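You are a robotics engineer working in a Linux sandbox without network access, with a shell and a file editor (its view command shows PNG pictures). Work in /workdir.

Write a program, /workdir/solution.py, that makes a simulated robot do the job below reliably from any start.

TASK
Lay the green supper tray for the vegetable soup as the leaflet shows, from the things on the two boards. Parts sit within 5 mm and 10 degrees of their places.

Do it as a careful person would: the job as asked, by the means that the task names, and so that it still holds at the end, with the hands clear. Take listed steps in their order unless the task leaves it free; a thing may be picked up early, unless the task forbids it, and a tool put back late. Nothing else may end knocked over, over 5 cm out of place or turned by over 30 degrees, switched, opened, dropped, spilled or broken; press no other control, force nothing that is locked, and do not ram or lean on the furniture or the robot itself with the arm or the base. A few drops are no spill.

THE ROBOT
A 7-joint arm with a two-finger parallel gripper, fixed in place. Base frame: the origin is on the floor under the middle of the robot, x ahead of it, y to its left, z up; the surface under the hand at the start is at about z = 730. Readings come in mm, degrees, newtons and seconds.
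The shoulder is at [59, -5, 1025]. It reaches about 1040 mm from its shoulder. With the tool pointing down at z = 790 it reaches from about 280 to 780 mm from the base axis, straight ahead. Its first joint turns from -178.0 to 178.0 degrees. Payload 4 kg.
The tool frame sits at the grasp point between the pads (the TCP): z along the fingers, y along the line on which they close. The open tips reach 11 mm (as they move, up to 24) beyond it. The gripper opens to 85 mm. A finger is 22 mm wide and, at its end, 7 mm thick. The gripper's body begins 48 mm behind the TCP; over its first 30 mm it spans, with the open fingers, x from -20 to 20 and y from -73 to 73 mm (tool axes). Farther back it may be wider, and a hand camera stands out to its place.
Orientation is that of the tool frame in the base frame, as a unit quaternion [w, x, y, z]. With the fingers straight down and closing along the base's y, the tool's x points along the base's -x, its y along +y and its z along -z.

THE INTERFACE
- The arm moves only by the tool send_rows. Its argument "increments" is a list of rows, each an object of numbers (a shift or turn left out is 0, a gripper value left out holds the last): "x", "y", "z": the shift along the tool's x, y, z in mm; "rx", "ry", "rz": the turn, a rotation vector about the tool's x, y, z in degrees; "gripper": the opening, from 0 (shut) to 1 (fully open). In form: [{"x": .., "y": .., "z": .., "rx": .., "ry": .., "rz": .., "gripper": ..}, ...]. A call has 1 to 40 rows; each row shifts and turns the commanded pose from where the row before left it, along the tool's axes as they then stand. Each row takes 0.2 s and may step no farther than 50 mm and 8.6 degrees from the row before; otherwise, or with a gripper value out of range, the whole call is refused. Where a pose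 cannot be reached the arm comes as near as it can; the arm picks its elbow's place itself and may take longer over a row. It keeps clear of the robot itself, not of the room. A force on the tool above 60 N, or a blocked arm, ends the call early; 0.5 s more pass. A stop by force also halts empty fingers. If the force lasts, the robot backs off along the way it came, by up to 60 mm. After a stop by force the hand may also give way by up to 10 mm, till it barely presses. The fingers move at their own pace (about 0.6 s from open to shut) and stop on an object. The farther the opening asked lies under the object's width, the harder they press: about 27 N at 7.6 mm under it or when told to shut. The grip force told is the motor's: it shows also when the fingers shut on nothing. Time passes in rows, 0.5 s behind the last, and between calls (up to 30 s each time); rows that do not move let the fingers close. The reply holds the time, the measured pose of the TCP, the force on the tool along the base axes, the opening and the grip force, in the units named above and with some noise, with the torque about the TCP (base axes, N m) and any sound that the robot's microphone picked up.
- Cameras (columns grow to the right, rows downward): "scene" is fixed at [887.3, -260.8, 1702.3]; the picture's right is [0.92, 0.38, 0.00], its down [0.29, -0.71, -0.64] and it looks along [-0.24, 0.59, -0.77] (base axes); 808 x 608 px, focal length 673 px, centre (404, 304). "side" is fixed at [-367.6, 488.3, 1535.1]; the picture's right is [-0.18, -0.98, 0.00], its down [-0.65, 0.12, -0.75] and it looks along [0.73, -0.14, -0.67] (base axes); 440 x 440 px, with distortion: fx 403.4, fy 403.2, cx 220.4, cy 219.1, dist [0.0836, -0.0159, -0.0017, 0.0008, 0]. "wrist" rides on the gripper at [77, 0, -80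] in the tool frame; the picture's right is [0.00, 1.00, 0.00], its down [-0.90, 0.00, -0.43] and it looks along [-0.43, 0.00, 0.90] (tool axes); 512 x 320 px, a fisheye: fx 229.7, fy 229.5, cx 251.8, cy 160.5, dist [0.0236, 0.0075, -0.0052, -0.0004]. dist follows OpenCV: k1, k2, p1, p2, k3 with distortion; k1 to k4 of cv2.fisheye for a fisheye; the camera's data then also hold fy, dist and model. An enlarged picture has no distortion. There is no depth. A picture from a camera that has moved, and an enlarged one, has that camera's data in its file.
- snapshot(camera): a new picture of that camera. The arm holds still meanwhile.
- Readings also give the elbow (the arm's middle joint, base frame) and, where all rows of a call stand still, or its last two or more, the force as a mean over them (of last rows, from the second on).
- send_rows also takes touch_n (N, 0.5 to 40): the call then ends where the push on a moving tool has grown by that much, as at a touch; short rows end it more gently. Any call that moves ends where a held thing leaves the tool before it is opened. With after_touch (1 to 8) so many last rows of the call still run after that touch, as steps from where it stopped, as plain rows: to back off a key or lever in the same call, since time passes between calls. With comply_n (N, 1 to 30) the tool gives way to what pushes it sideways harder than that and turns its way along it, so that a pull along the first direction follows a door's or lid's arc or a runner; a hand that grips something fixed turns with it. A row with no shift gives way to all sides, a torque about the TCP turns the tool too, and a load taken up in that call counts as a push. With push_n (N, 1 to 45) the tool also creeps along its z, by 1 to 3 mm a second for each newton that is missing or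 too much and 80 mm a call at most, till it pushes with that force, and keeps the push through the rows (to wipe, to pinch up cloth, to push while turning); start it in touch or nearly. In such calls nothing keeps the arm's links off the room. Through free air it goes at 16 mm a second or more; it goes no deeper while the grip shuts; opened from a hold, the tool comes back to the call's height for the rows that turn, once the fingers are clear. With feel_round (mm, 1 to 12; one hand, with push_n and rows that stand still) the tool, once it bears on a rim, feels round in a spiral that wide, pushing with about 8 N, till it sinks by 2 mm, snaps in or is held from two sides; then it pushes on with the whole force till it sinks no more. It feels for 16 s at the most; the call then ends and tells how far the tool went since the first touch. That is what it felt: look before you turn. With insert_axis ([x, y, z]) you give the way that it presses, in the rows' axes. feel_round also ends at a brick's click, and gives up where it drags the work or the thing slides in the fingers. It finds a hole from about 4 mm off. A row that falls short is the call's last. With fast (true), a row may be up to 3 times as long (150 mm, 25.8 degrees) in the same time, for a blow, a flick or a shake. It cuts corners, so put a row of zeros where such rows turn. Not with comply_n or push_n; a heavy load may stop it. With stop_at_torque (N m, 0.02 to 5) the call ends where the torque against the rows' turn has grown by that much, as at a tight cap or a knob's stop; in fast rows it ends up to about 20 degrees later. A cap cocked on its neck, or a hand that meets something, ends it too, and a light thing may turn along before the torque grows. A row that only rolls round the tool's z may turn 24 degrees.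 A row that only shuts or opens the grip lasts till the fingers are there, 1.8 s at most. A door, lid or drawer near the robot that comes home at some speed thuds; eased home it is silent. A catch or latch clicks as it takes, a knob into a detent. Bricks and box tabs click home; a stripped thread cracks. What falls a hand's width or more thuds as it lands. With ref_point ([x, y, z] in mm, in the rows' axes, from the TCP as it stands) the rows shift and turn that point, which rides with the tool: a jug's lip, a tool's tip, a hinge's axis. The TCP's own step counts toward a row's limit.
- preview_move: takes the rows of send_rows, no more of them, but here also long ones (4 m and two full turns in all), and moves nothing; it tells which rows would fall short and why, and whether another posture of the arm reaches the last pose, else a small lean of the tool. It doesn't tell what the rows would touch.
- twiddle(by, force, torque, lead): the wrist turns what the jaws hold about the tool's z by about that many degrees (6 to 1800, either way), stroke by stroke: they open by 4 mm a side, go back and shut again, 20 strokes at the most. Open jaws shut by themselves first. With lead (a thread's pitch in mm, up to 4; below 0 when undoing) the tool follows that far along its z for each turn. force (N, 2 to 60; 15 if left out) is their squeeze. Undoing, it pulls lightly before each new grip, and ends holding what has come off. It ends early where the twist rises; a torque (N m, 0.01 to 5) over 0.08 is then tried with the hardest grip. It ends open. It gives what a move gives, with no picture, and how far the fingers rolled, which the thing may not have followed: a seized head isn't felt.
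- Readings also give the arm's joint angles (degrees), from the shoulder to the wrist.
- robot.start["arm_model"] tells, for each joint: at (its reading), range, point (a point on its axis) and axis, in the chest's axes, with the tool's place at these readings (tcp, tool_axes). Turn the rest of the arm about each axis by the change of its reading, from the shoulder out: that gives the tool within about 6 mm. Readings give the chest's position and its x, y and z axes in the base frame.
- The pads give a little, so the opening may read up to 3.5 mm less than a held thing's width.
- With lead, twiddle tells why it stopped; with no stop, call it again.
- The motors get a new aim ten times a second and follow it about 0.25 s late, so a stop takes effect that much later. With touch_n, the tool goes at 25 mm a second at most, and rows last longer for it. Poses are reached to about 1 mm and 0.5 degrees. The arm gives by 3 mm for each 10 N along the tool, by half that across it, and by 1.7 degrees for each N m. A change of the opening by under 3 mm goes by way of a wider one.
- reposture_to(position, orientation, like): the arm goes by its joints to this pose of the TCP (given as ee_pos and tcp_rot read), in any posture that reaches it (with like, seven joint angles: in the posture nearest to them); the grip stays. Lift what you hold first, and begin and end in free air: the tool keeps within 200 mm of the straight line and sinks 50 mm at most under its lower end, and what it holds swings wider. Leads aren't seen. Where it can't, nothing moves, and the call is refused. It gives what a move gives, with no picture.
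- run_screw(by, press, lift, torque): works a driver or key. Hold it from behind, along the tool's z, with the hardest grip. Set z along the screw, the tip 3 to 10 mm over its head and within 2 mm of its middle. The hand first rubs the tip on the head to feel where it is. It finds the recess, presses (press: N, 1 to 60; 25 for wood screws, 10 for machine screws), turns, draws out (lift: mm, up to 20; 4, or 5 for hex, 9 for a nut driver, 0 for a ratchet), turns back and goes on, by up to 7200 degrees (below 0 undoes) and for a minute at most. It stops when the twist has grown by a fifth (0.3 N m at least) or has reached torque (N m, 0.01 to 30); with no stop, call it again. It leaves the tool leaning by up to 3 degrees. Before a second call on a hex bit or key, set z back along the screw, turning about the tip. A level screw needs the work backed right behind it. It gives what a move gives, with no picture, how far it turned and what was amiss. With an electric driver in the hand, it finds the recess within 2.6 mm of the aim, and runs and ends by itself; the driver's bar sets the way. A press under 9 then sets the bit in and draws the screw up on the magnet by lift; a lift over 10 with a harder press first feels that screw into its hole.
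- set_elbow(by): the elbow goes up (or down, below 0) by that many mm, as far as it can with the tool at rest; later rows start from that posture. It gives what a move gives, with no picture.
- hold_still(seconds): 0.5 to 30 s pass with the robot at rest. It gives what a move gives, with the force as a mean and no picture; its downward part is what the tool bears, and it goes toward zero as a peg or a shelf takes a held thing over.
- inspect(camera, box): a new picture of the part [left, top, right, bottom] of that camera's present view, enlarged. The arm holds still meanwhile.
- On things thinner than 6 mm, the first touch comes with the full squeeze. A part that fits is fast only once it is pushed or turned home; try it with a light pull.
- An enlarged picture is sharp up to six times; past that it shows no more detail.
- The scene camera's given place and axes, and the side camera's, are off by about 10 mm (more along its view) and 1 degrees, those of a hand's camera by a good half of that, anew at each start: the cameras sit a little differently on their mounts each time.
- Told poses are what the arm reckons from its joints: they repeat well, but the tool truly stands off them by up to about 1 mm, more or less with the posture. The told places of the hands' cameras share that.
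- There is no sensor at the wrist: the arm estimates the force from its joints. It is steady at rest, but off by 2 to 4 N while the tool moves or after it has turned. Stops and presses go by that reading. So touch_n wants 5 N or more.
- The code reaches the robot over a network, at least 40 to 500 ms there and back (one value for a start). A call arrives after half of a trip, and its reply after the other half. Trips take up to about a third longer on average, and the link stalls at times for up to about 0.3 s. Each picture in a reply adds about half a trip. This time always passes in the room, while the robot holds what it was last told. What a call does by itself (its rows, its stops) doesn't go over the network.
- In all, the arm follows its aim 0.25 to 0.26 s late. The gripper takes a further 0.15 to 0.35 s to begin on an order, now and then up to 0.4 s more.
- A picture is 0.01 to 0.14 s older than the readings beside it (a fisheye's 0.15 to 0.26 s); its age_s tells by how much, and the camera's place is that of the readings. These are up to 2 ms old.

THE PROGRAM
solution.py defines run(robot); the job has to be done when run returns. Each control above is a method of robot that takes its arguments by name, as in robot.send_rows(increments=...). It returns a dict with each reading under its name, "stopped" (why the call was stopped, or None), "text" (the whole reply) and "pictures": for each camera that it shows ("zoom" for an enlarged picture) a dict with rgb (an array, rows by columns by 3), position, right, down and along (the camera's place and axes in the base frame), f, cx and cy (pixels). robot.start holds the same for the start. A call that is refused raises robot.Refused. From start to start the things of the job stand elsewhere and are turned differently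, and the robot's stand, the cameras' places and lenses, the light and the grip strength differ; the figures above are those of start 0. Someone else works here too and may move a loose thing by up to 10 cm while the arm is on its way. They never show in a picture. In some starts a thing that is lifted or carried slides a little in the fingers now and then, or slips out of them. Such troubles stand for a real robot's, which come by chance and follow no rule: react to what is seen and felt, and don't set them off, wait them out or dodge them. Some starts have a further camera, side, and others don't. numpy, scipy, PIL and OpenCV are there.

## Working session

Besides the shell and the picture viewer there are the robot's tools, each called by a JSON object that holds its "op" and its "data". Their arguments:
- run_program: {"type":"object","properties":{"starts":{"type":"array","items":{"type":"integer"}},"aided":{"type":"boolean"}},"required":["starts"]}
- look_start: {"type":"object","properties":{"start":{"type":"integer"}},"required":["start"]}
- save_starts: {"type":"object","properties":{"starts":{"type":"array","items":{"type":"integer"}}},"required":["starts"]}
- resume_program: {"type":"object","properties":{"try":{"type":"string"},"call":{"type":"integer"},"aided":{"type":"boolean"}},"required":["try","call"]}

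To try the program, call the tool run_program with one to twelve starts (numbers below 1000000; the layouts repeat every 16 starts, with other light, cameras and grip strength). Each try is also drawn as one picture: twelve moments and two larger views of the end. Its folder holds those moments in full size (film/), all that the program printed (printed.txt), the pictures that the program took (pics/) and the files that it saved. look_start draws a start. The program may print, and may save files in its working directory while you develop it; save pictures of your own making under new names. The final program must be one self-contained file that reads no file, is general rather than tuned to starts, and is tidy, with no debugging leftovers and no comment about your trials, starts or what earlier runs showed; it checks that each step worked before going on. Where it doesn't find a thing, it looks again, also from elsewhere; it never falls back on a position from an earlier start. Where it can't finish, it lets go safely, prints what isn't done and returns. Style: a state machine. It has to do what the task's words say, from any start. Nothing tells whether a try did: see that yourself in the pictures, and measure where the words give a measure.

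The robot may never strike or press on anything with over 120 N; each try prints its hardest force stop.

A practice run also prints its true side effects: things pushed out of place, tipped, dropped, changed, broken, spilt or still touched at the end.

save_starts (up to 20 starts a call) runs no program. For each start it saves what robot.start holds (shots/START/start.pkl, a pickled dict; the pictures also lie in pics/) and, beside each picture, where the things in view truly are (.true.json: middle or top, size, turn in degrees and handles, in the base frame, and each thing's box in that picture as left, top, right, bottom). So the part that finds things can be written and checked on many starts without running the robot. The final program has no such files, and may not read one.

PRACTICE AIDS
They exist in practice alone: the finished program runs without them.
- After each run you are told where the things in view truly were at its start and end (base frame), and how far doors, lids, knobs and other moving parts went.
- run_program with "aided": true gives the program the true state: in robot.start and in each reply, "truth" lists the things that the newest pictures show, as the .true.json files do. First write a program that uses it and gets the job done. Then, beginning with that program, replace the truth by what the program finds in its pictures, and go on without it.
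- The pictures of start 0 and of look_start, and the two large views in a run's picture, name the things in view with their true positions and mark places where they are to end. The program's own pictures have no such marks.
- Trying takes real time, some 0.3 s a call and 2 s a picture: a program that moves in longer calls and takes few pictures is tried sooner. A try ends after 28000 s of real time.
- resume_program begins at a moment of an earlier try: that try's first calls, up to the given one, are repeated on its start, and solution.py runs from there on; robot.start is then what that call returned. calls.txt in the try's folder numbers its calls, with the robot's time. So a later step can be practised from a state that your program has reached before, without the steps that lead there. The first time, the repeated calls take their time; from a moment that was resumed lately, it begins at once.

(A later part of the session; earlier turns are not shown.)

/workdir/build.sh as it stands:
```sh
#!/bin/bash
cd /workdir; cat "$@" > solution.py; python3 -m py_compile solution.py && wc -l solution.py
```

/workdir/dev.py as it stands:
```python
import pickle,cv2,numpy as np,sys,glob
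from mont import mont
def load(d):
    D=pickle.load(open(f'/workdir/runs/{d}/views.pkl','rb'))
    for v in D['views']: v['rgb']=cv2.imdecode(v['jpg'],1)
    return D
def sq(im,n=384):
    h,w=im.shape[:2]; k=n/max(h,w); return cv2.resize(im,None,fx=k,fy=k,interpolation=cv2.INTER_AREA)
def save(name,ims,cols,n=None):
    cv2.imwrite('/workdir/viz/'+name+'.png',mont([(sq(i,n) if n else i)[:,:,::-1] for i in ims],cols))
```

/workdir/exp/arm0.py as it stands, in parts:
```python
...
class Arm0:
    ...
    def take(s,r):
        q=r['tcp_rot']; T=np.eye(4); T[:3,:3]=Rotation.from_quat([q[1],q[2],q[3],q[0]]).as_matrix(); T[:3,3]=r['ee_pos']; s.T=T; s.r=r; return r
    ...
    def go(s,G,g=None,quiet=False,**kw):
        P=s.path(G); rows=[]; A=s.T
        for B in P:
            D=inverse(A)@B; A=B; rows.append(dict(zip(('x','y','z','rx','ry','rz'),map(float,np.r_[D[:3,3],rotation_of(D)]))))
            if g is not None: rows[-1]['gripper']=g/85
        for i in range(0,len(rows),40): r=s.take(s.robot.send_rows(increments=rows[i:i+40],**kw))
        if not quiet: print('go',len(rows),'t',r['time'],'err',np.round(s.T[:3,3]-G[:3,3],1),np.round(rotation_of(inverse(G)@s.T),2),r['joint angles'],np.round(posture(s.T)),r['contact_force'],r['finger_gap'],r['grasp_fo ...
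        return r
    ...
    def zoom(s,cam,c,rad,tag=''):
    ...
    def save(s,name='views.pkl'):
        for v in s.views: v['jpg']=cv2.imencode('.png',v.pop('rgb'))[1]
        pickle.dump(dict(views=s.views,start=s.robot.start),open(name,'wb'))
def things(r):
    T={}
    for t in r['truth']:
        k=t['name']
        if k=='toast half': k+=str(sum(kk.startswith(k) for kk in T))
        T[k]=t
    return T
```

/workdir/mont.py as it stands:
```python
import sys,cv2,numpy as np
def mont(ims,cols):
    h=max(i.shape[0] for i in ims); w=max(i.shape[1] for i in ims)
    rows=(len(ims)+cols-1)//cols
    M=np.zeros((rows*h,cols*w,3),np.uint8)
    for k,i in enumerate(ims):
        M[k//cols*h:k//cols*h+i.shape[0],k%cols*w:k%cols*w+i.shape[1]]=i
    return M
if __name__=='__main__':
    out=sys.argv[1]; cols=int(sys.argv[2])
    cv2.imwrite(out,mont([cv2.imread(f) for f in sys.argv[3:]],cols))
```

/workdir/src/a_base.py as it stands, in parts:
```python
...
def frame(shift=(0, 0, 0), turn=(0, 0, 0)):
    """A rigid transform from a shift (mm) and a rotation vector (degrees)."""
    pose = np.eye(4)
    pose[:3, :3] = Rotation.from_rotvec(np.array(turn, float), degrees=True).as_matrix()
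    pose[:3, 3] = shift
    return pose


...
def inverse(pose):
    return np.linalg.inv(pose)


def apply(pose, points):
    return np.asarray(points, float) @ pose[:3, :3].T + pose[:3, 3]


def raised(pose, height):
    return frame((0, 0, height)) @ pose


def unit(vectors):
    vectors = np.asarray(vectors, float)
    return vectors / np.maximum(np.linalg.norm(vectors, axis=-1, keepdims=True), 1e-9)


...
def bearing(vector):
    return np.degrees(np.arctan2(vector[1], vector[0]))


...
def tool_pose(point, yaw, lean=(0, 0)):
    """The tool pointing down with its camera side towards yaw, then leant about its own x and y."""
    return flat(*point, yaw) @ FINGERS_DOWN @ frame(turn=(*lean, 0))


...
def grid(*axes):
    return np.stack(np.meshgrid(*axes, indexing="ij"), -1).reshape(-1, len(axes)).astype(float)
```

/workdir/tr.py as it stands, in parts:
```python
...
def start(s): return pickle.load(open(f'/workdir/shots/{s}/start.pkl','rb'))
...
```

View /workdir/viz/a.png

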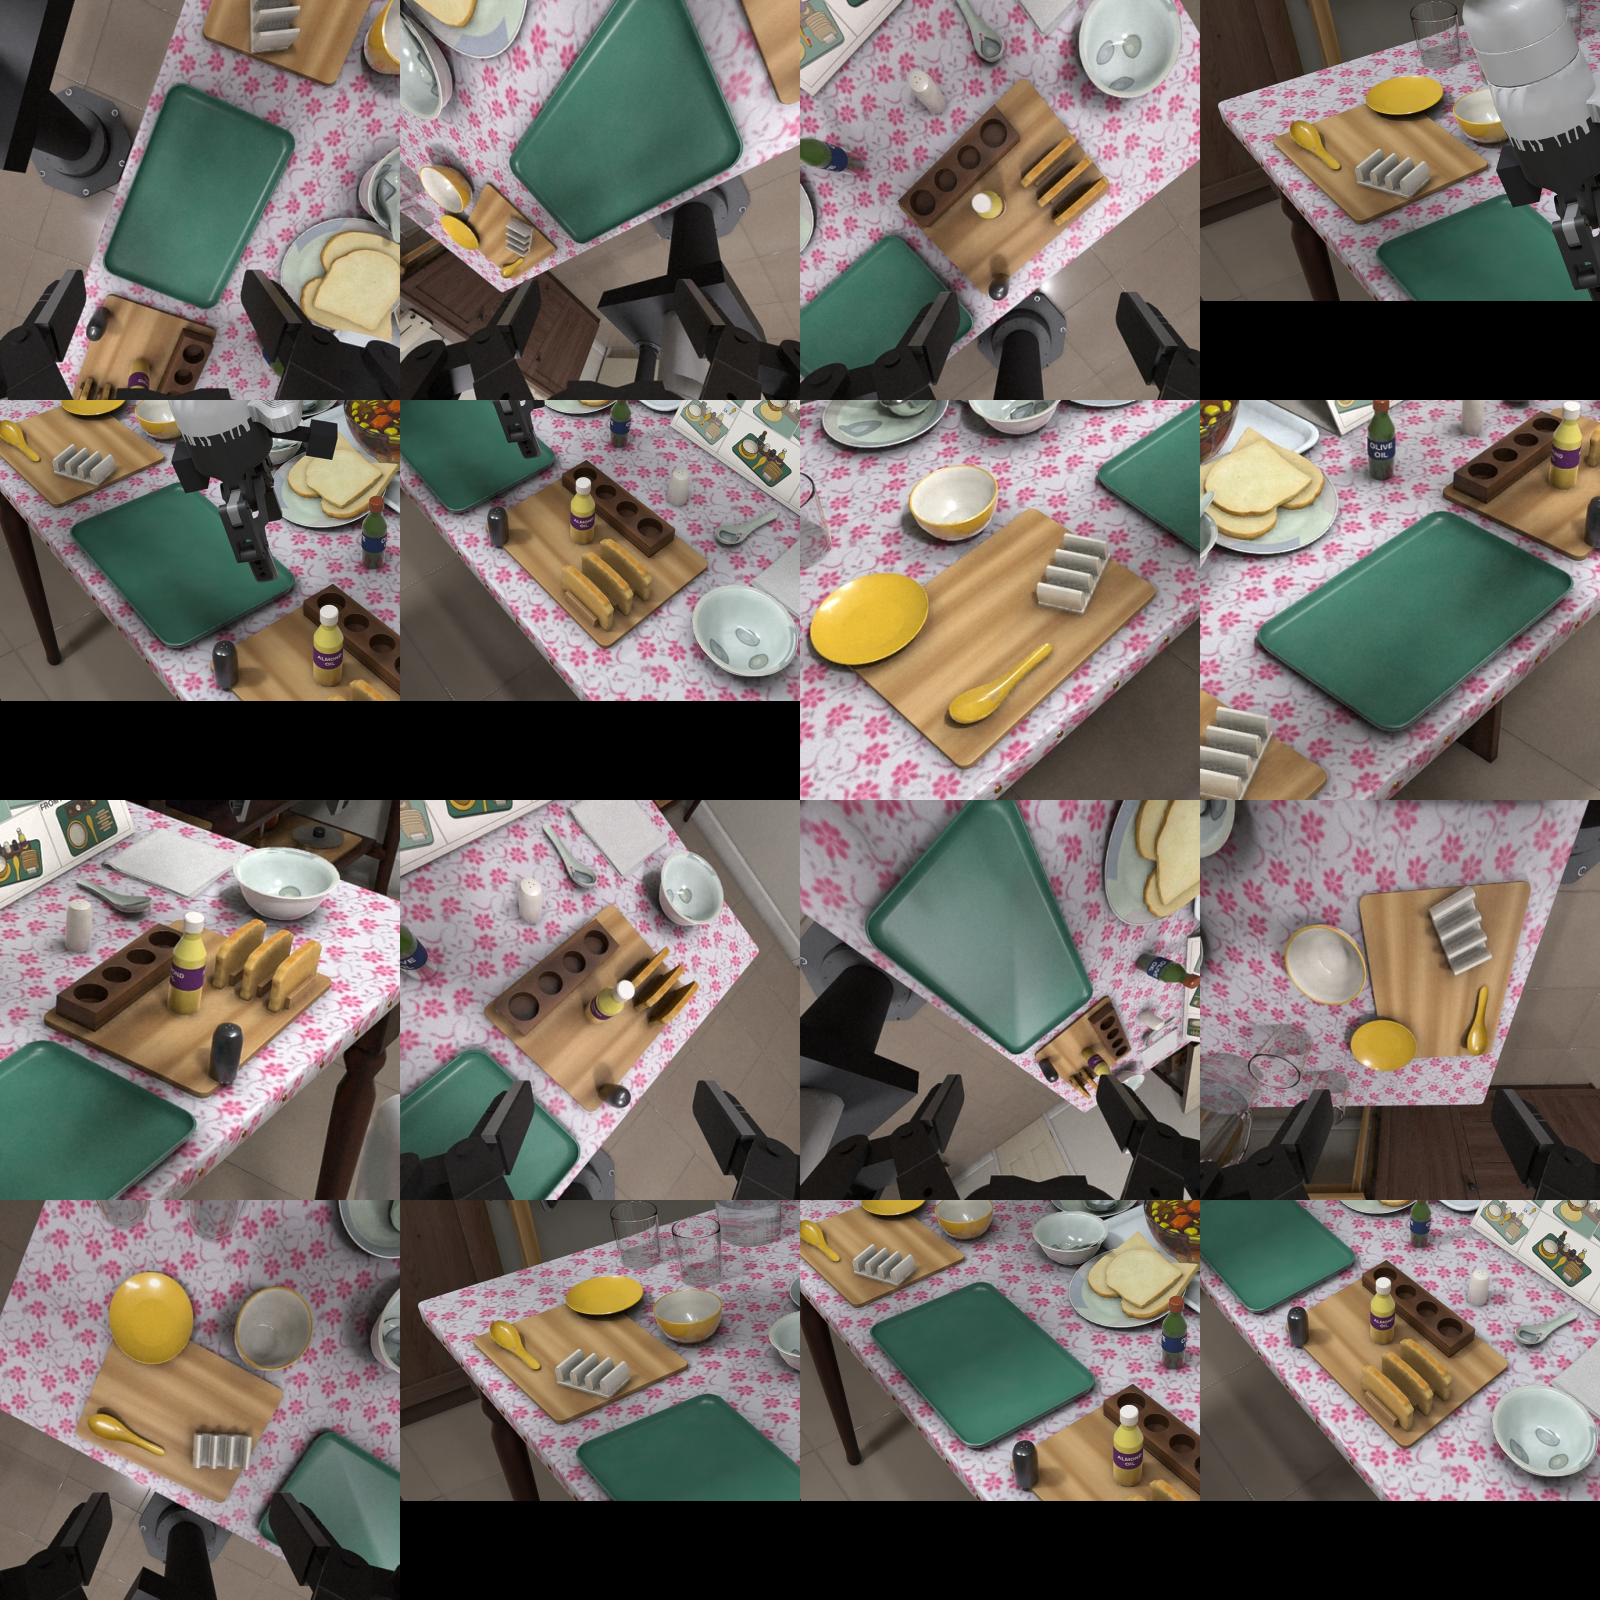

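View /workdir/viz/b.png

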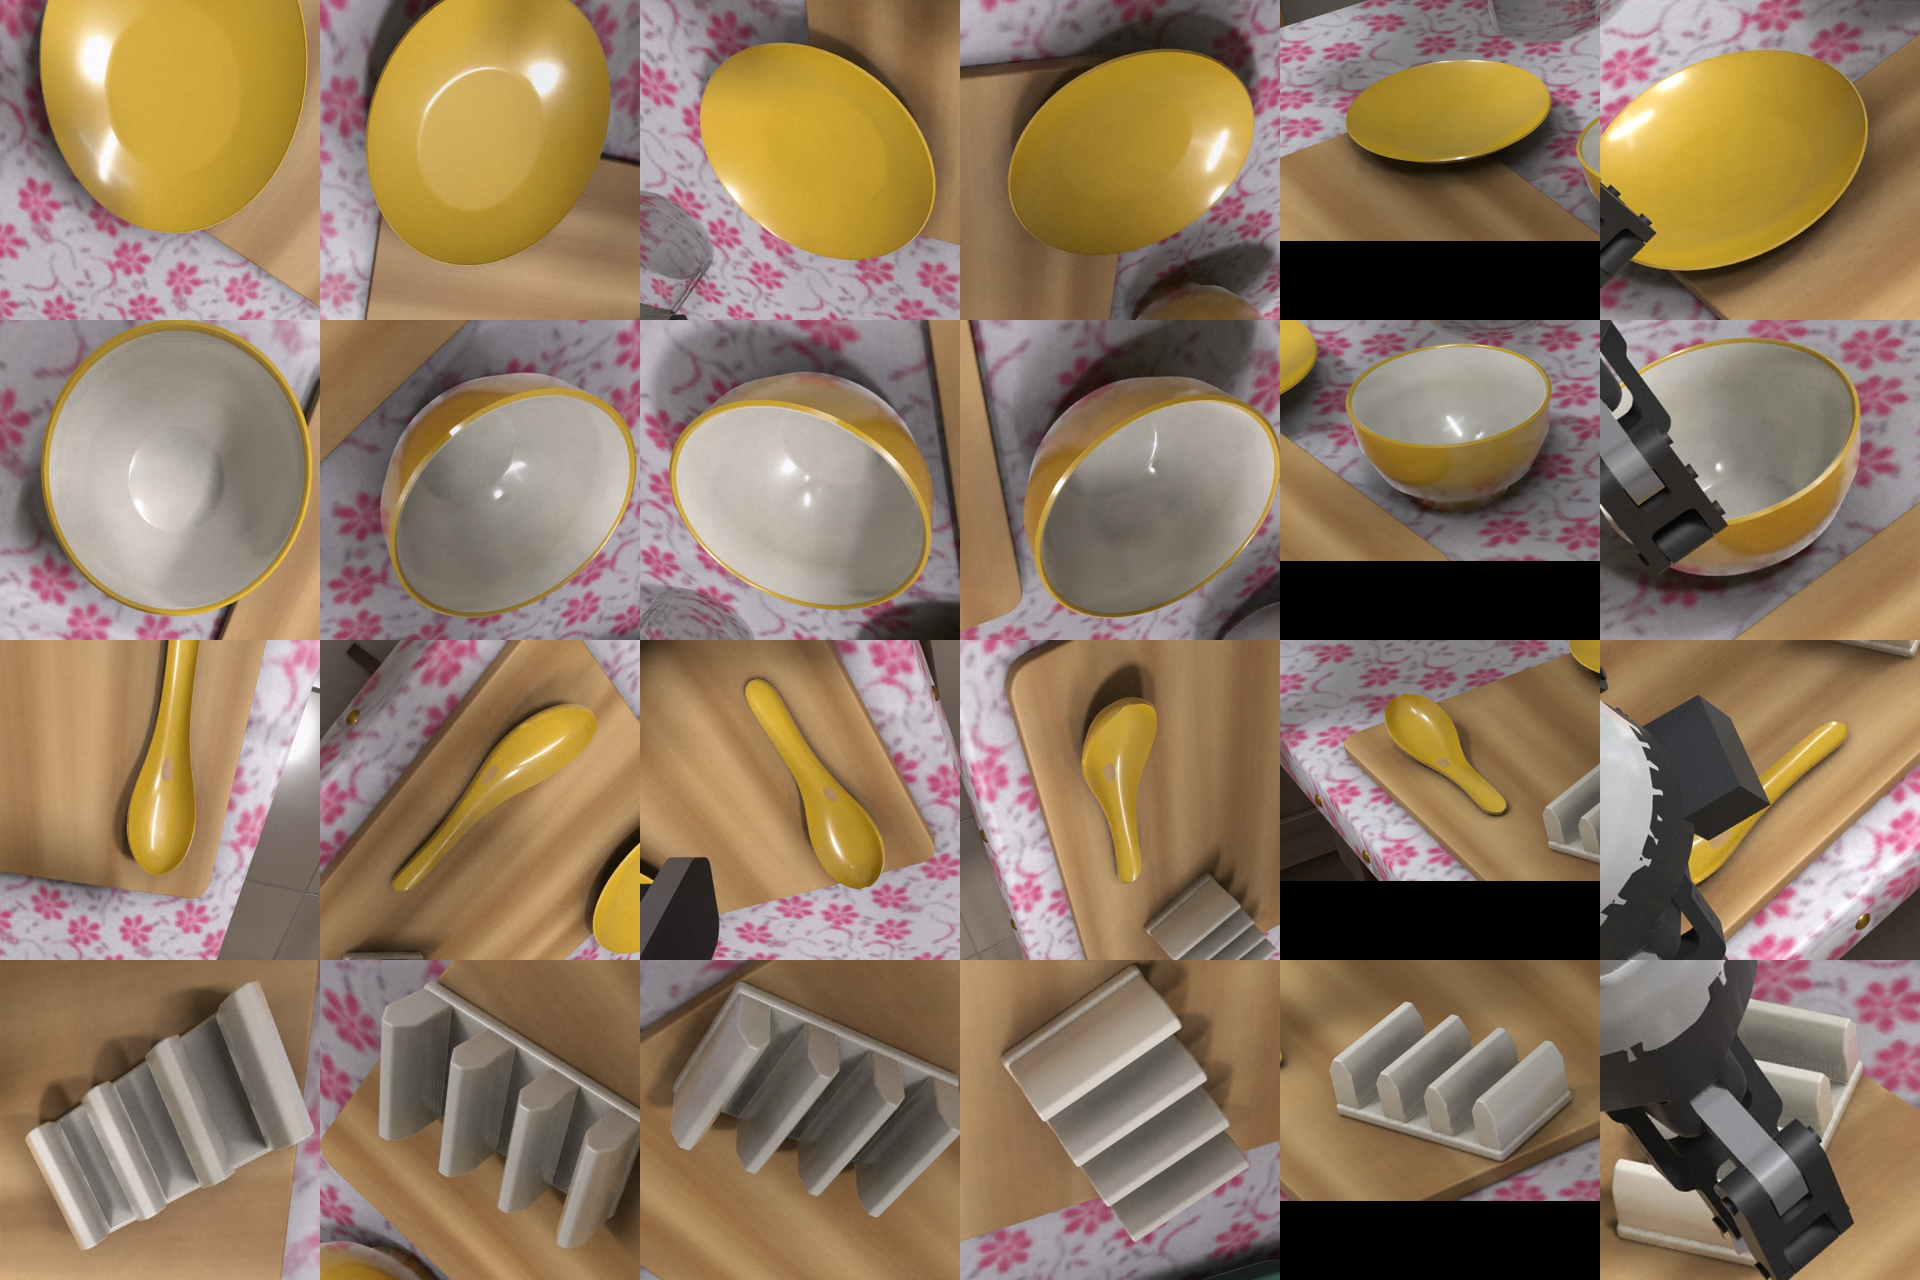

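View /workdir/viz/c.png

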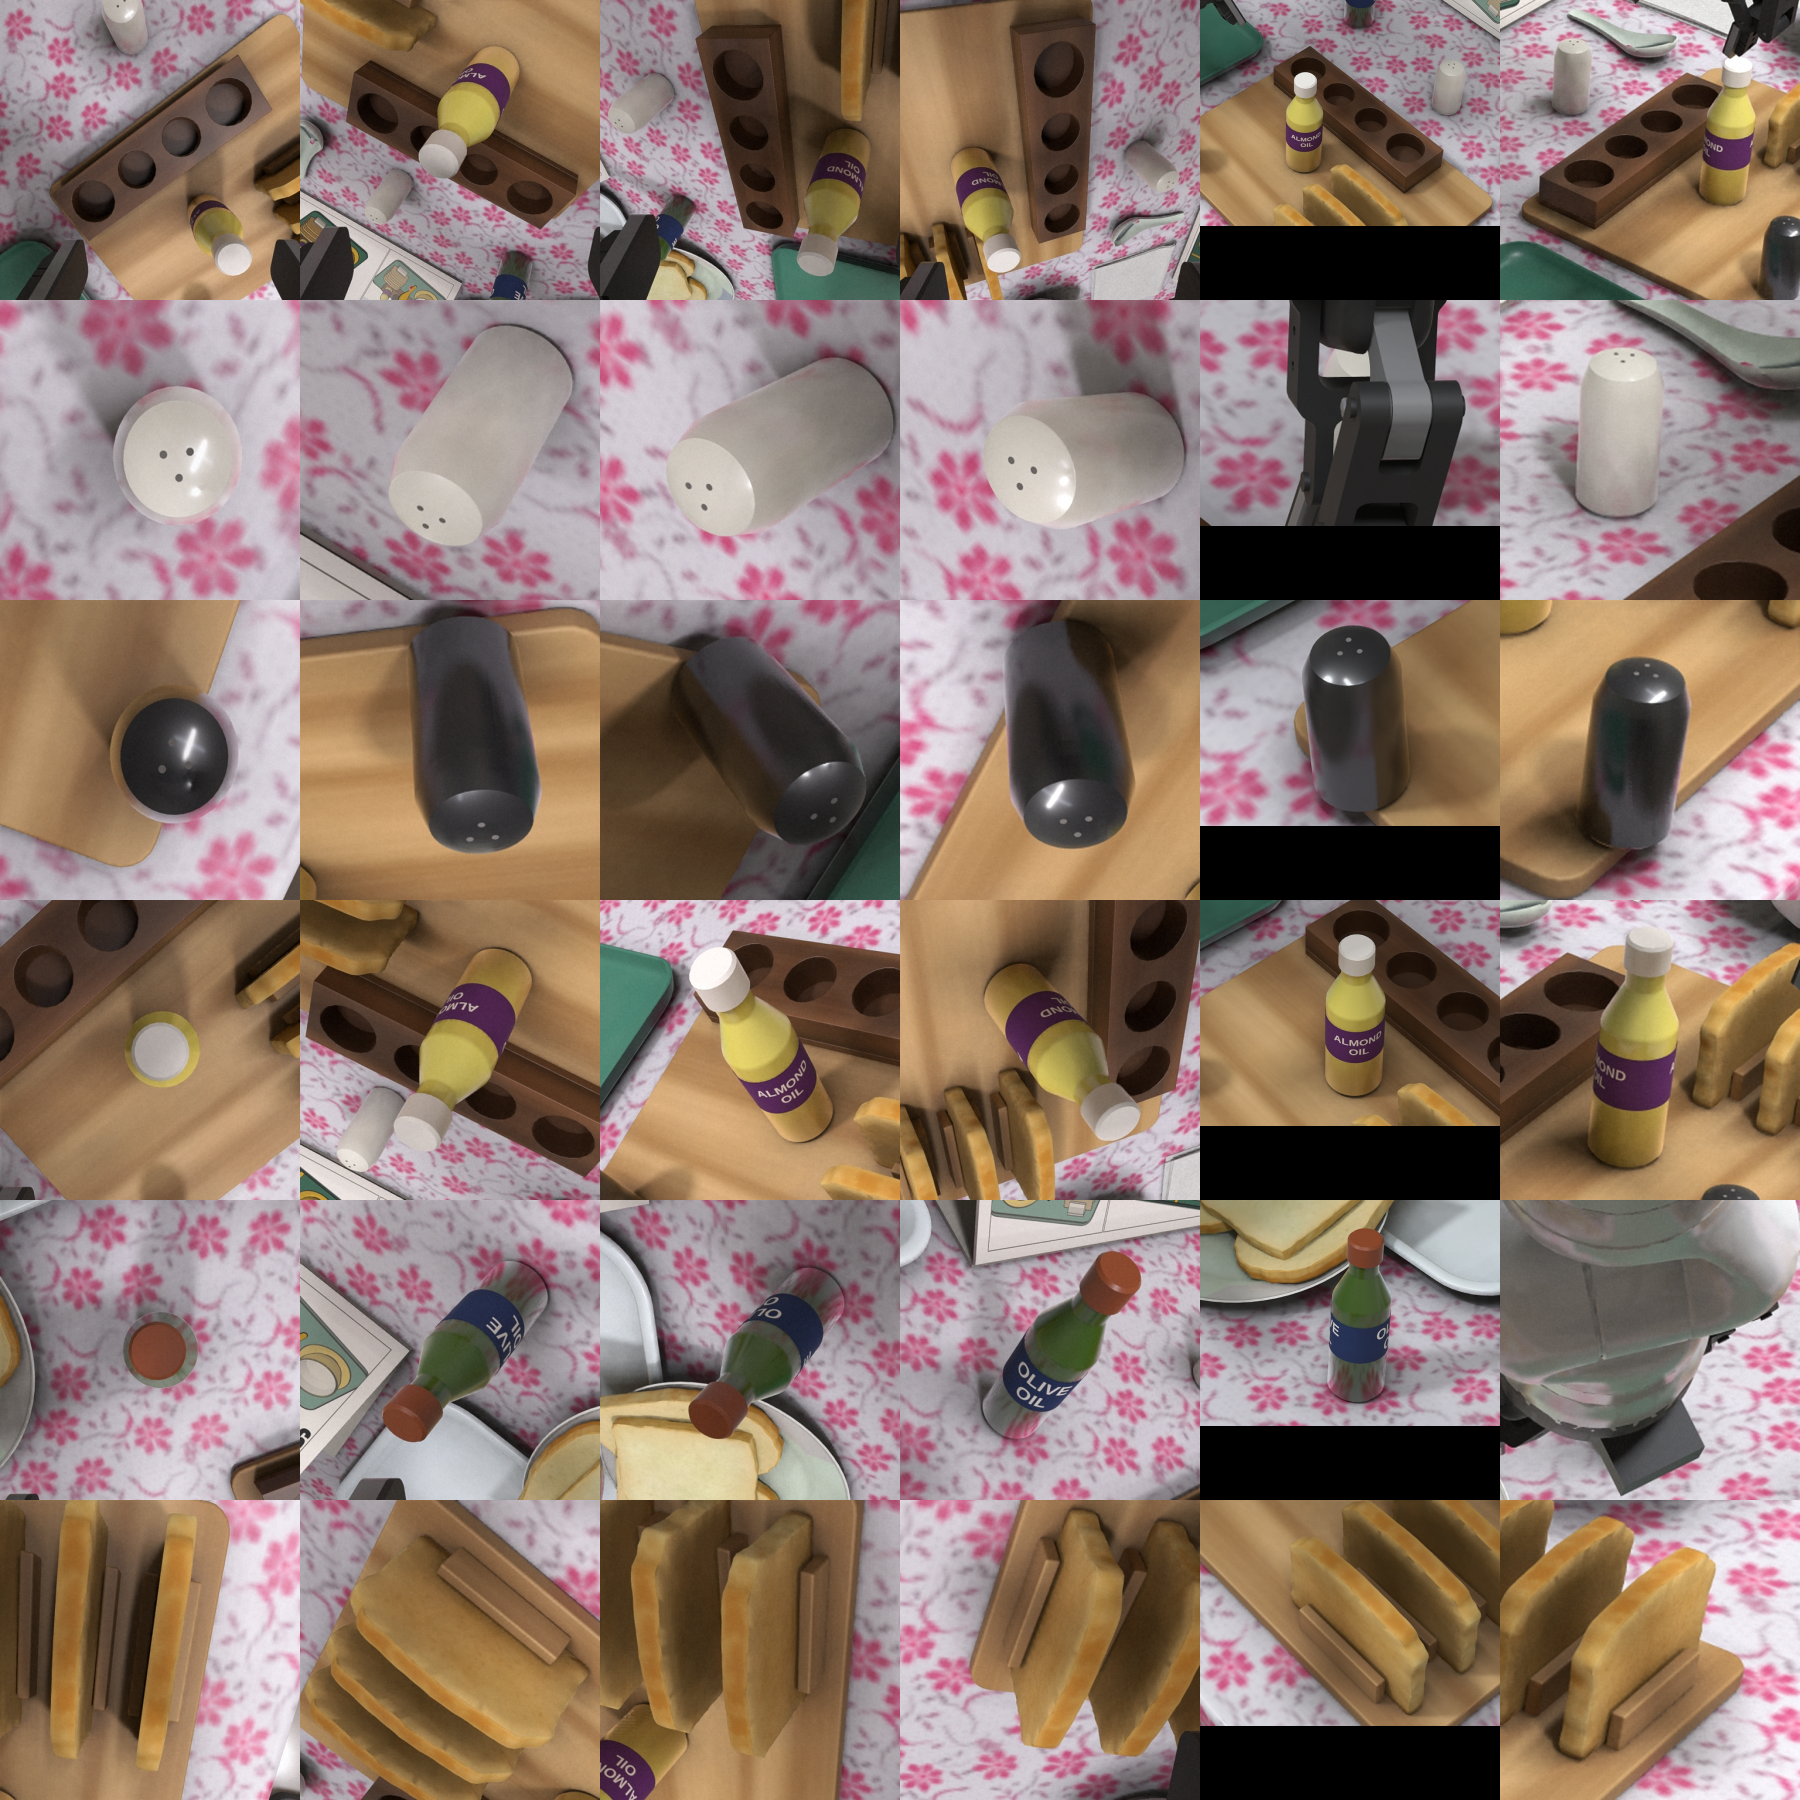

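```bash
cd /workdir; cat > src/c_view.py <<'E'
# ---------------------------------------------------------------- pictures and cameras


class Camera:
    """A camera whose true place differs from the told one by a small correction."""

    def __init__(self, name):
        self.name = name
        self.correction = np.eye(4)


class View:
    """One pinhole picture with its camera's data and the state of the hand when it was taken."""

    def __init__(self, picture, camera, tool, gap):
        self.rgb = np.ascontiguousarray(picture["rgb"], dtype=np.uint8)
        self.camera, self.tool, self.gap = camera, tool, gap
        self.told = told_pose(picture)
        self.f = picture["f"]
        self.centre = np.array([picture["cx"], picture["cy"]]) - 0.5
        self.size = np.array(self.rgb.shape[1::-1])
        self.own = np.eye(4)

    @property
    def pose(self):
        return self.told @ self.camera.correction @ self.own

    @property
    def eye(self):
        return self.pose[:3, 3]

    def project(self, points):
        local = apply(inverse(self.pose), points)
        return local[..., :2] / np.maximum(local[..., 2:], 1.0) * self.f + self.centre

    def rays(self, pixels):
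        local = np.concatenate([(pixels - self.centre) / self.f, np.ones_like(pixels[..., :1])], -1)
        return local @ self.pose[:3, :3].T

    def on_level(self, pixels, z):
        rays = self.rays(pixels)
        return self.eye + rays * ((z - self.eye[2]) / np.minimum(rays[..., 2:], -1e-3))

    def shows(self, pixels, margin=2):
        return ((pixels > margin) & (pixels < self.size - 1 - margin)).all(-1)

    def scale_at(self, point):
        """Pixels per mm at a point."""
        return self.f / max(apply(inverse(self.pose), point)[2], 1.0)


def told_pose(picture):
    pose = np.eye(4)
    axes = np.array([picture["right"], picture["down"], picture["along"]], float).T
    pose[:3, :3] = Rotation.from_matrix(axes).as_matrix()
    pose[:3, 3] = picture["position"]
    return pose


def sample(image, pixels):
    """Bilinear look-up of an image at an array of pixel positions; zero outside."""
    shape = pixels.shape[:-1]
    count = int(np.prod(shape))
    if count == 0:
        return np.zeros(shape + image.shape[2:], image.dtype)
    padded = np.zeros((-(-count // 1024) * 1024, 2), np.float32)
    padded[:count] = np.clip(pixels.reshape(-1, 2), -1e4, 1e4)
    found = cv2.remap(image, padded.reshape(-1, 1024, 2), None, cv2.INTER_LINEAR)
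    return found.reshape((-1,) + image.shape[2:])[:count].reshape(shape + image.shape[2:])


def pinkness(rgb):
    red, green, blue = cv2.split(cv2.GaussianBlur(rgb.astype(np.float32), (0, 0), 1.0))
    return np.clip((red + blue - 2 * green) / (red + green + blue + 30), 0, 1)


def cloth_matches(views, middle, table_z, search):
    """Tracks of tablecloth patches over the views: (patch, view, column, row) in each line."""
    step, half = 1.5, 14
    xs, ys = (np.arange(c - 750, c + 750, step) for c in middle[:2])
    plane = grid(xs, ys, [table_z]).reshape(len(xs), len(ys), 3)
    maps, covers = [], []
    for view in views:
        pixels = view.project(plane)
        sharp = (view.f * (view.eye[2] - table_z) / ((plane - view.eye) ** 2).sum(-1)) > 0.35
        cover = view.shows(pixels) & sharp
        maps.append(sample(pinkness(view.rgb), pixels) * cover)
        covers.append(cv2.erode(cover.astype(np.uint8), np.ones((2 * half + 5,) * 2)))
    reach = half + int(search / step)
    tracks = []
    corners = grid(np.arange(reach, len(xs) - reach, 20), np.arange(reach, len(ys) - reach, 20)).astype(int)
    for patch, (i, j) in enumerate(corners):
        cuts = {k: maps[k][i - half:i + half + 1, j - half:j + half + 1]
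                for k in range(len(views)) if covers[k][i, j]}
        cuts = {k: cut for k, cut in cuts.items() if cut.std() > 0.03}
        if len(cuts) < 2:
            continue
        first = max(cuts, key=lambda k: np.percentile(cuts[k], 70))
        found = {first: np.zeros(2)}
        for k in set(cuts) - {first}:
            score = cv2.matchTemplate(maps[k][i - reach:i + reach + 1, j - reach:j + reach + 1], cuts[first],
                                      cv2.TM_CCOEFF_NORMED)
            a, b = np.unravel_index(score.argmax(), score.shape)
            if score[a, b] > 0.88 and 0 < min(a, b) and max(a, b) < len(score) - 1:
                found[k] = np.array([a + peak_shift(*score[a - 1:a + 2, b]),
                                     b + peak_shift(*score[a, b - 1:b + 2])]) - (reach - half)
        if len(found) > 1:
            tracks += [(patch, k, *views[k].project(plane[i, j] + [*(shift * step), 0])) for k, shift in found.items()]
    return np.array(tracks).reshape(-1, 4)


def peak_shift(before, at, after):
    """Where the top of a parabola through three neighbouring values lies."""
    return 0.5 * (before - after) / np.minimum(before - 2 * at + after, -1e-9)


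E
cat > cal_test.py <<'E'
from dev import *
exec(open('src/a_base.py').read()); exec(open('src/c_view.py').read())
import time
def mk(D):
    cams={n:Camera(n) for n in('wrist','scene','side')}
    V=[]
    for v in D['views']:
        w=View(v,cams[v['cam']],v['tool'],v['gap']); w.tag=v['tag']; w.joints=v['joints']; V.append(w)
    return cams,V
def calib(views,cams,mid,z=730.,own=True,sig=(.4,.05)):
    cl=list(cams.values()); W=[v for v in views if v.camera.name=='wrist'] if own else []
    x=np.zeros(6*len(cl)+6*len(W)+1)
    prior=np.r_[np.tile([10,10,10,1,1,1],len(cl)),np.tile([sig[0]]*3+[sig[1]]*3,len(W)),10]
    def setp(x):
        for i,c in enumerate(cl): c.correction=frame(x[6*i:6*i+3],x[6*i+3:6*i+6])
        for i,v in enumerate(W): k=6*(len(cl)+i); v.own=frame(x[k:k+3],x[k+3:k+6])
    for search in (40,6,4):
        tr=cloth_matches(views,mid,z+x[-1],search); pid=np.unique(tr[:,0],return_inverse=True)[1]; cnt=np.bincount(pid)
        idx=[np.where(tr[:,1]==k)[0] for k in range(len(views))]
        def res(x):
            setp(x); P=np.zeros((len(tr),2))
            for v,i in zip(views,idx): P[i]=v.on_level(tr[i,2:],z+x[-1])[:,:2]
            m=np.c_[np.bincount(pid,P[:,0]),np.bincount(pid,P[:,1])]/cnt[:,None]
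            return (P-m[pid]).ravel()
        for it in range(6):
            r=res(x); J=np.array([(res(x+1e-3*e)-r)/1e-3 for e in np.eye(len(x))]).T
            s=max(1.5*np.median(abs(r)),.1); w=1/(1+(r/(2*s))**2)/max(s,.3)**2
            H=J.T@(J*w[:,None])+np.diag(1/prior**2); x=x-np.linalg.solve(H,J.T@(w*r)+x/prior**2)
        r=res(x)
    sd=np.sqrt(np.diag(np.linalg.inv(H)))
    print('n',len(tr),'med',np.round(np.median(abs(r)),3),'z',round(z+x[-1],2),'+-',round(sd[-1],2)); 
    for i,c in enumerate(cl): print('  ',c.name,np.round(x[6*i:6*i+6],2),np.round(sd[6*i:6*i+6],2))
    if W: o=x[6*len(cl):-1].reshape(-1,6); print('   own rms',np.round(o.std(0),2))
    return z+x[-1]
if __name__=='__main__':
  for d in ('006_start1','006_start4'):
    D=load(d); mid=np.array(D['start']['truth'][0]['centre'])
    for own in (False,True):
        cams,V=mk(D); t=time.time(); calib([v for v in V if v.tag=='survey'],cams,mid,own=own); print(time.time()-t)
    cams,V=mk(D); S=[v for v in V if v.tag=='survey' or (v.camera.name=='wrist')]; z=calib(S,cams,mid)
    pickle.dump(dict(z=z,cams={k:c.correction for k,c in cams.items()},own=[v.own for v in V]),open(f'runs/{d}/cal.pkl','wb'))
E
python3 cal_test.py
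```

```text
n 1867 med 0.071 z 732.11 +- 0.09
   wrist [-5.56  4.76 -5.78  0.15 -0.04 -0.02] [0.11 0.12 0.08 0.02 0.01 0.01]
   scene [-0.87  3.78 11.65  0.25 -0.24 -0.34] [0.19 0.18 0.19 0.01 0.01 0.01]
   side [ 3.21 -4.44  2.81 -0.27  0.26 -0.17] [0.23 0.24 0.17 0.01 0.01 0.01]
7.144927024841309
n 1873 med 0.04 z 731.4 +- 0.65
   wrist [-5.48  4.17 -5.58  0.1  -0.05  0.  ] [0.22 0.31 0.48 0.03 0.03 0.04]
   scene [-0.95  4.69 11.13  0.27 -0.22 -0.34] [0.66 0.52 0.8  0.01 0.03 0.02]
   side [ 3.53 -4.39  2.22 -0.29  0.25 -0.15] [0.62 0.52 0.78 0.01 0.03 0.02]
   own rms [0.21 0.09 0.19 0.02 0.03 0.04]
7.58582615852356
n 2147 med 0.043 z 730.51 +- 0.25
   wrist [-5.42  3.78 -5.05  0.06 -0.02 -0.04] [0.12 0.16 0.23 0.02 0.02 0.02]
   scene [-0.08  5.2  10.76  0.27 -0.25 -0.36] [0.31 0.24 0.38 0.01 0.01 0.01]
   side [ 3.95 -3.93  1.64 -0.29  0.22 -0.17] [0.32 0.28 0.38 0.01 0.01 0.01]
   own rms [0.18 0.14 0.13 0.02 0.03 0.03]
n 2166 med 0.062 z 730.26 +- 0.08
   wrist [-3.81  3.12 -5.92  0.33  0.52  0.54] [0.09 0.11 0.07 0.01 0.01 0.01]
   scene [1.740e+00 4.960e+00 1.724e+01 4.400e-01 1.000e-02 6.100e-01] [0.16 0.16 0.2  0.01 0.01 0.01]
   side [ 2.19 12.32  6.97  0.07 -0.33 -0.21] [0.33 0.28 0.32 0.01 0.01 0.  ]
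6.7976202964782715
n 2163 med 0.045 z 729.99 +- 0.64
   wrist [-3.66  3.2  -5.55  0.36  0.49  0.56] [0.22 0.3  0.48 0.03 0.03 0.04]
   scene [ 1.26  5.28 17.24  0.44  0.04  0.62] [0.69 0.52 0.81 0.01 0.03 0.02]
   side [ 1.3  12.83  7.01  0.08 -0.3  -0.2 ] [1.11 0.57 1.38 0.01 0.03 0.02]
   own rms [0.06 0.05 0.12 0.03 0.02 0.02]
7.961864471435547
n 2542 med 0.048 z 729.84 +- 0.23
   wrist [-3.63  3.2  -5.31  0.35  0.5   0.55] [0.12 0.15 0.22 0.02 0.02 0.02]
   scene [ 1.36  5.3  17.56  0.44  0.03  0.61] [0.31 0.22 0.38 0.01 0.01 0.01]
   side [ 1.59 12.93  7.35  0.08 -0.32 -0.21] [0.53 0.3  0.59 0.01 0.02 0.01]
   own rms [0.13 0.11 0.08 0.01 0.02 0.01]
```

```bash
cd /workdir
cat > exp/hand.py <<'E'
def run(robot):
    a=Arm0(robot); T=things(robot.start); tr=T['green supper tray']; yaw=tr['yaw']
    eye=np.array(robot.start['pictures']['scene']['position']); p=np.array([480,120,980.])
    a.go(raised(a.T,1040-a.T[2,3]),quiet=True)
    d=eye-p; az=bearing(d); el=np.degrees(np.arcsin(unit(d)[2]))
    for g in (85,36,11):
        a.go(tool_pose(p,az,(0,el)),g,quiet=True); a.go(a.T,g,quiet=True); a.zoom('scene',apply(a.T,(0,0,-50)),100,'x%d'%g); a.zoom('scene',apply(a.T,(0,0,-5)),50,'xf%d'%g)
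        r=robot.inspect(camera='wrist',box=[140,120,364,320]); z=dict(r['pictures']['zoom']); z.update(cam='wrist',tool=a.T.copy(),tag='w%d'%g,gap=a.r['finger_gap'],joints=0); a.views.append(z)
    for s in (1,-1):
        G=tool_pose(p,az+90,(s*el,0))
        if abs(G[:3,1]@unit(d))>.95:
            a.go(G,11,quiet=True); a.zoom('scene',apply(a.T,(20,0,-90)),130,'y')
    r=a.take(robot.set_elbow(by=300)); print(r['joint angles'],r['time'],r['text'][-200:])
    G=tool_pose((447,320,800),30)
    for i in range(4): a.go(G,85)
    for i in range(2): r=a.take(robot.hold_still(seconds=.5)); print(np.round(a.T[:3,3]-G[:3,3],2))
    for dx in (.3,.3,.3,-.3,-.3,-.3,1,-1):
        r=a.take(robot.send_rows(increments=[dict(x=dx)])); print(dx,np.round(apply(inverse(G),a.T[:3,3]),2),end='; ')
    a.save()
E
./build.sh src/a_base.py exp/arm0.py exp/hand.py
```

```text
171 solution.py
```

{"op": "run_program", "data": {"starts": [4], "aided": true}}

```text
start 4: the program ran to its end; ended at 44 s after 33 calls; force stops 0; side effects: none; picture: runs/007_start4/film.png
truly, at the start (base frame, mm): green supper tray middle [447.0, 320.0, 738.0], turned -45.0 degrees; cruet block middle [712.0, 154.0, 752.0], turned -45.0 degrees; olive oil cruet middle [839.0, 253.0, 788.0], turned 84.0 degrees; salt pot middle [566.0, 166.0, 769.0], turned -110.0 degrees; pepper pot middle [612.0, -31.0, 760.0], turned -92.0 degrees; almond oil cruet middle [585.0, 53.0, 797.0], turned -107.0 degrees; yellow saucer middle [217.0, 687.0, 749.0], turned -23.0 degrees; yellow bowl middle [302.0, 530.0, 766.0], turned -44.0 degrees; toast rack middle [227.0, 452.0, 754.0], turned 46.0 degrees; toast half middle [675.0, -29.0, 768.0], turned -45.0 degrees; toast half middle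 [701.0, -3.0, 768.0], turned -45.0 degrees; toast half middle [726.0, 22.0, 768.0], turned -45.0 degrees; yellow spoon middle [131.0, 541.0, 750.0], turned -44.0 degrees; beech board middle [220.0, 553.0, 734.0], turned -44.0 degrees
truly, at the end (base frame, mm): green supper tray middle [447.0, 320.0, 738.0], turned -45.0 degrees; cruet block middle [712.0, 154.0, 752.0], turned -45.0 degrees; olive oil cruet middle [839.0, 253.0, 788.0], turned 84.0 degrees; salt pot middle [566.0, 166.0, 769.0], turned -110.0 degrees; pepper pot middle [612.0, -31.0, 760.0], turned -92.0 degrees; almond oil cruet middle [585.0, 53.0, 797.0], turned -107.0 degrees; yellow saucer middle [217.0, 687.0, 749.0], turned -23.0 degrees; yellow bowl middle [302.0, 530.0, 766.0], turned -44.0 degrees; toast rack middle [227.0, 452.0, 754.0], turned 46.0 degrees; toast half middle [675.0, -29.0, 768.0], turned -45.0 degrees; toast half middle [701.0, -3.0, 768.0], turned -45.0 degrees; toast half middle [726.0, 22.0, 768.0], turned -45.0 degrees; yellow spoon middle [131.0, 541.0, 750.0], turned -44.0 degrees; bread plate middle [657.0, 468.0, 749.0], turned -45.0 degrees; soup spoon middle [567.0, 557.0, 768.0], turned -48.0 degrees; bread slice middle [675.0, 473.0, 769.0]
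[42.1, 23.5, 7.2, 98.5, 30.9, 66.4, -22.9] 25.6 .9, 66.4, -22.9]
elbow: [189.0, 109.0, 1409.8]
out of reach, approached as far as the arm can: row 1
chest position: [-0.1, 0.1, 1024.7]
chest axes: [[1.0, 0.0, 0.0], [0.0, 1.0, 0.0], [0.0, 0.0, 1.0]]
go 7 t 28.6 err [ 0.9 -0.8  1.4] [ 0.25 -0.05  0.2 ] [34.1, 42.9, -8.2, 93.1, 7.7, 44.7, -15.8] [514.  45. -10.] [0.5, -0.7, -1.5] 85.2 0.0 
go 1 t 30.4 err [-1.4  1.  -1.4] [ 0.05  0.25 -0.38] [34.6, 42.8, -8.1, 93.9, 8.1, 43.5, -16.1] [511.  44. -10.] [1.8, -1.4, -1.8] 85.2 0.1 
go 1 t 31.6 err [-0.3 -0.5 -0.6] [-0.27 -0.31  0.2 ] [34.7, 43.1, -7.8, 93.0, 8.0, 44.9, -16.3] [514.  45. -11.] [0.6, -1.8, -2.2] 85.2 0.1 
go 1 t 32.7 err [ 1.  -0.3  0.8] [0.05 0.25 0.09] [34.4, 42.7, -8.0, 93.5, 7.9, 44.0, -16.1] [512.  44. -10.] [0.8, -1.7, -2.3] 85.2 0.0 
[ 0.9 -0.3  0.6]
[ 1.  -0.3  0.6]
0.3 [ 0.63  0.71 -0.6 ]; 0.3 [ 0.78  0.45 -0.7 ]; 0.3 [ 2.06  0.03 -0.5 ]; -0.3 [ 2.11 -0.05 -0.5 ]; -0.3 [ 1.06 -0.43 -0.7 ]; -0.3 [ 1.06 -0.43 -0.6 ]; 1 [ 1.97 -0.02 -0.3 ]; -1 [ 0.97 -0.48 -0.6 ];
```

```bash
cd /workdir; cat > hand_meas.py <<'E'
from cal_test import *
D=load('007_start4'); cams,V=mk(D); C=pickle.load(open('runs/006_start4/cal.pkl','rb'))
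for k in cams: cams[k].correction=C['cams'][k]
def rect(v,ax,off,u,w,k):
    U,Wz=np.meshgrid(np.arange(u[0],u[1],1/k),np.arange(w[0],w[1],1/k))
    P=np.stack([U*0+off,U,Wz] if ax=='x' else [U,U*0+off,Wz],-1)
    im=sample(v.rgb,v.project(apply(v.tool,P))); im=(255*(im/255.)**.6).astype(np.uint8)
    for a in range(-200,200,10):
        c=(0,255,255) if a%50==0 else (0,130,130)
        x=int((a-u[0])*k); y=int((a-w[0])*k)
        if 0<=x<im.shape[1]: im[::3,x]=c
        if 0<=y<im.shape[0]: im[y,::3]=c
    return im
T={v.tag:v for v in V}; print([(v.tag,v.gap) for v in V])
save('a',[rect(T['x85'],'x',5,(-80,80),(-140,30),3.2),rect(T['x11'],'x',5,(-80,80),(-140,30),3.2),rect(T['y'],'y',0,(-80,120),(-190,30),2.5),rect(T['xf11'],'x',11,(-50,50),(-50,30),5.2),rect(T['xf36'],'x',11,(-50,50),(-50,30),5.2),T['w36'].rgb],3)
E
python3 hand_meas.py
```

```text
[('x85', 85.2), ('xf85', 85.2), ('w85', 85.2), ('x36', 36.4), ('xf36', 36.4), ('w36', 36.4), ('x11', 10.4), ('xf11', 10.4), ('w11', 10.4), ('y', 10.4)]
```

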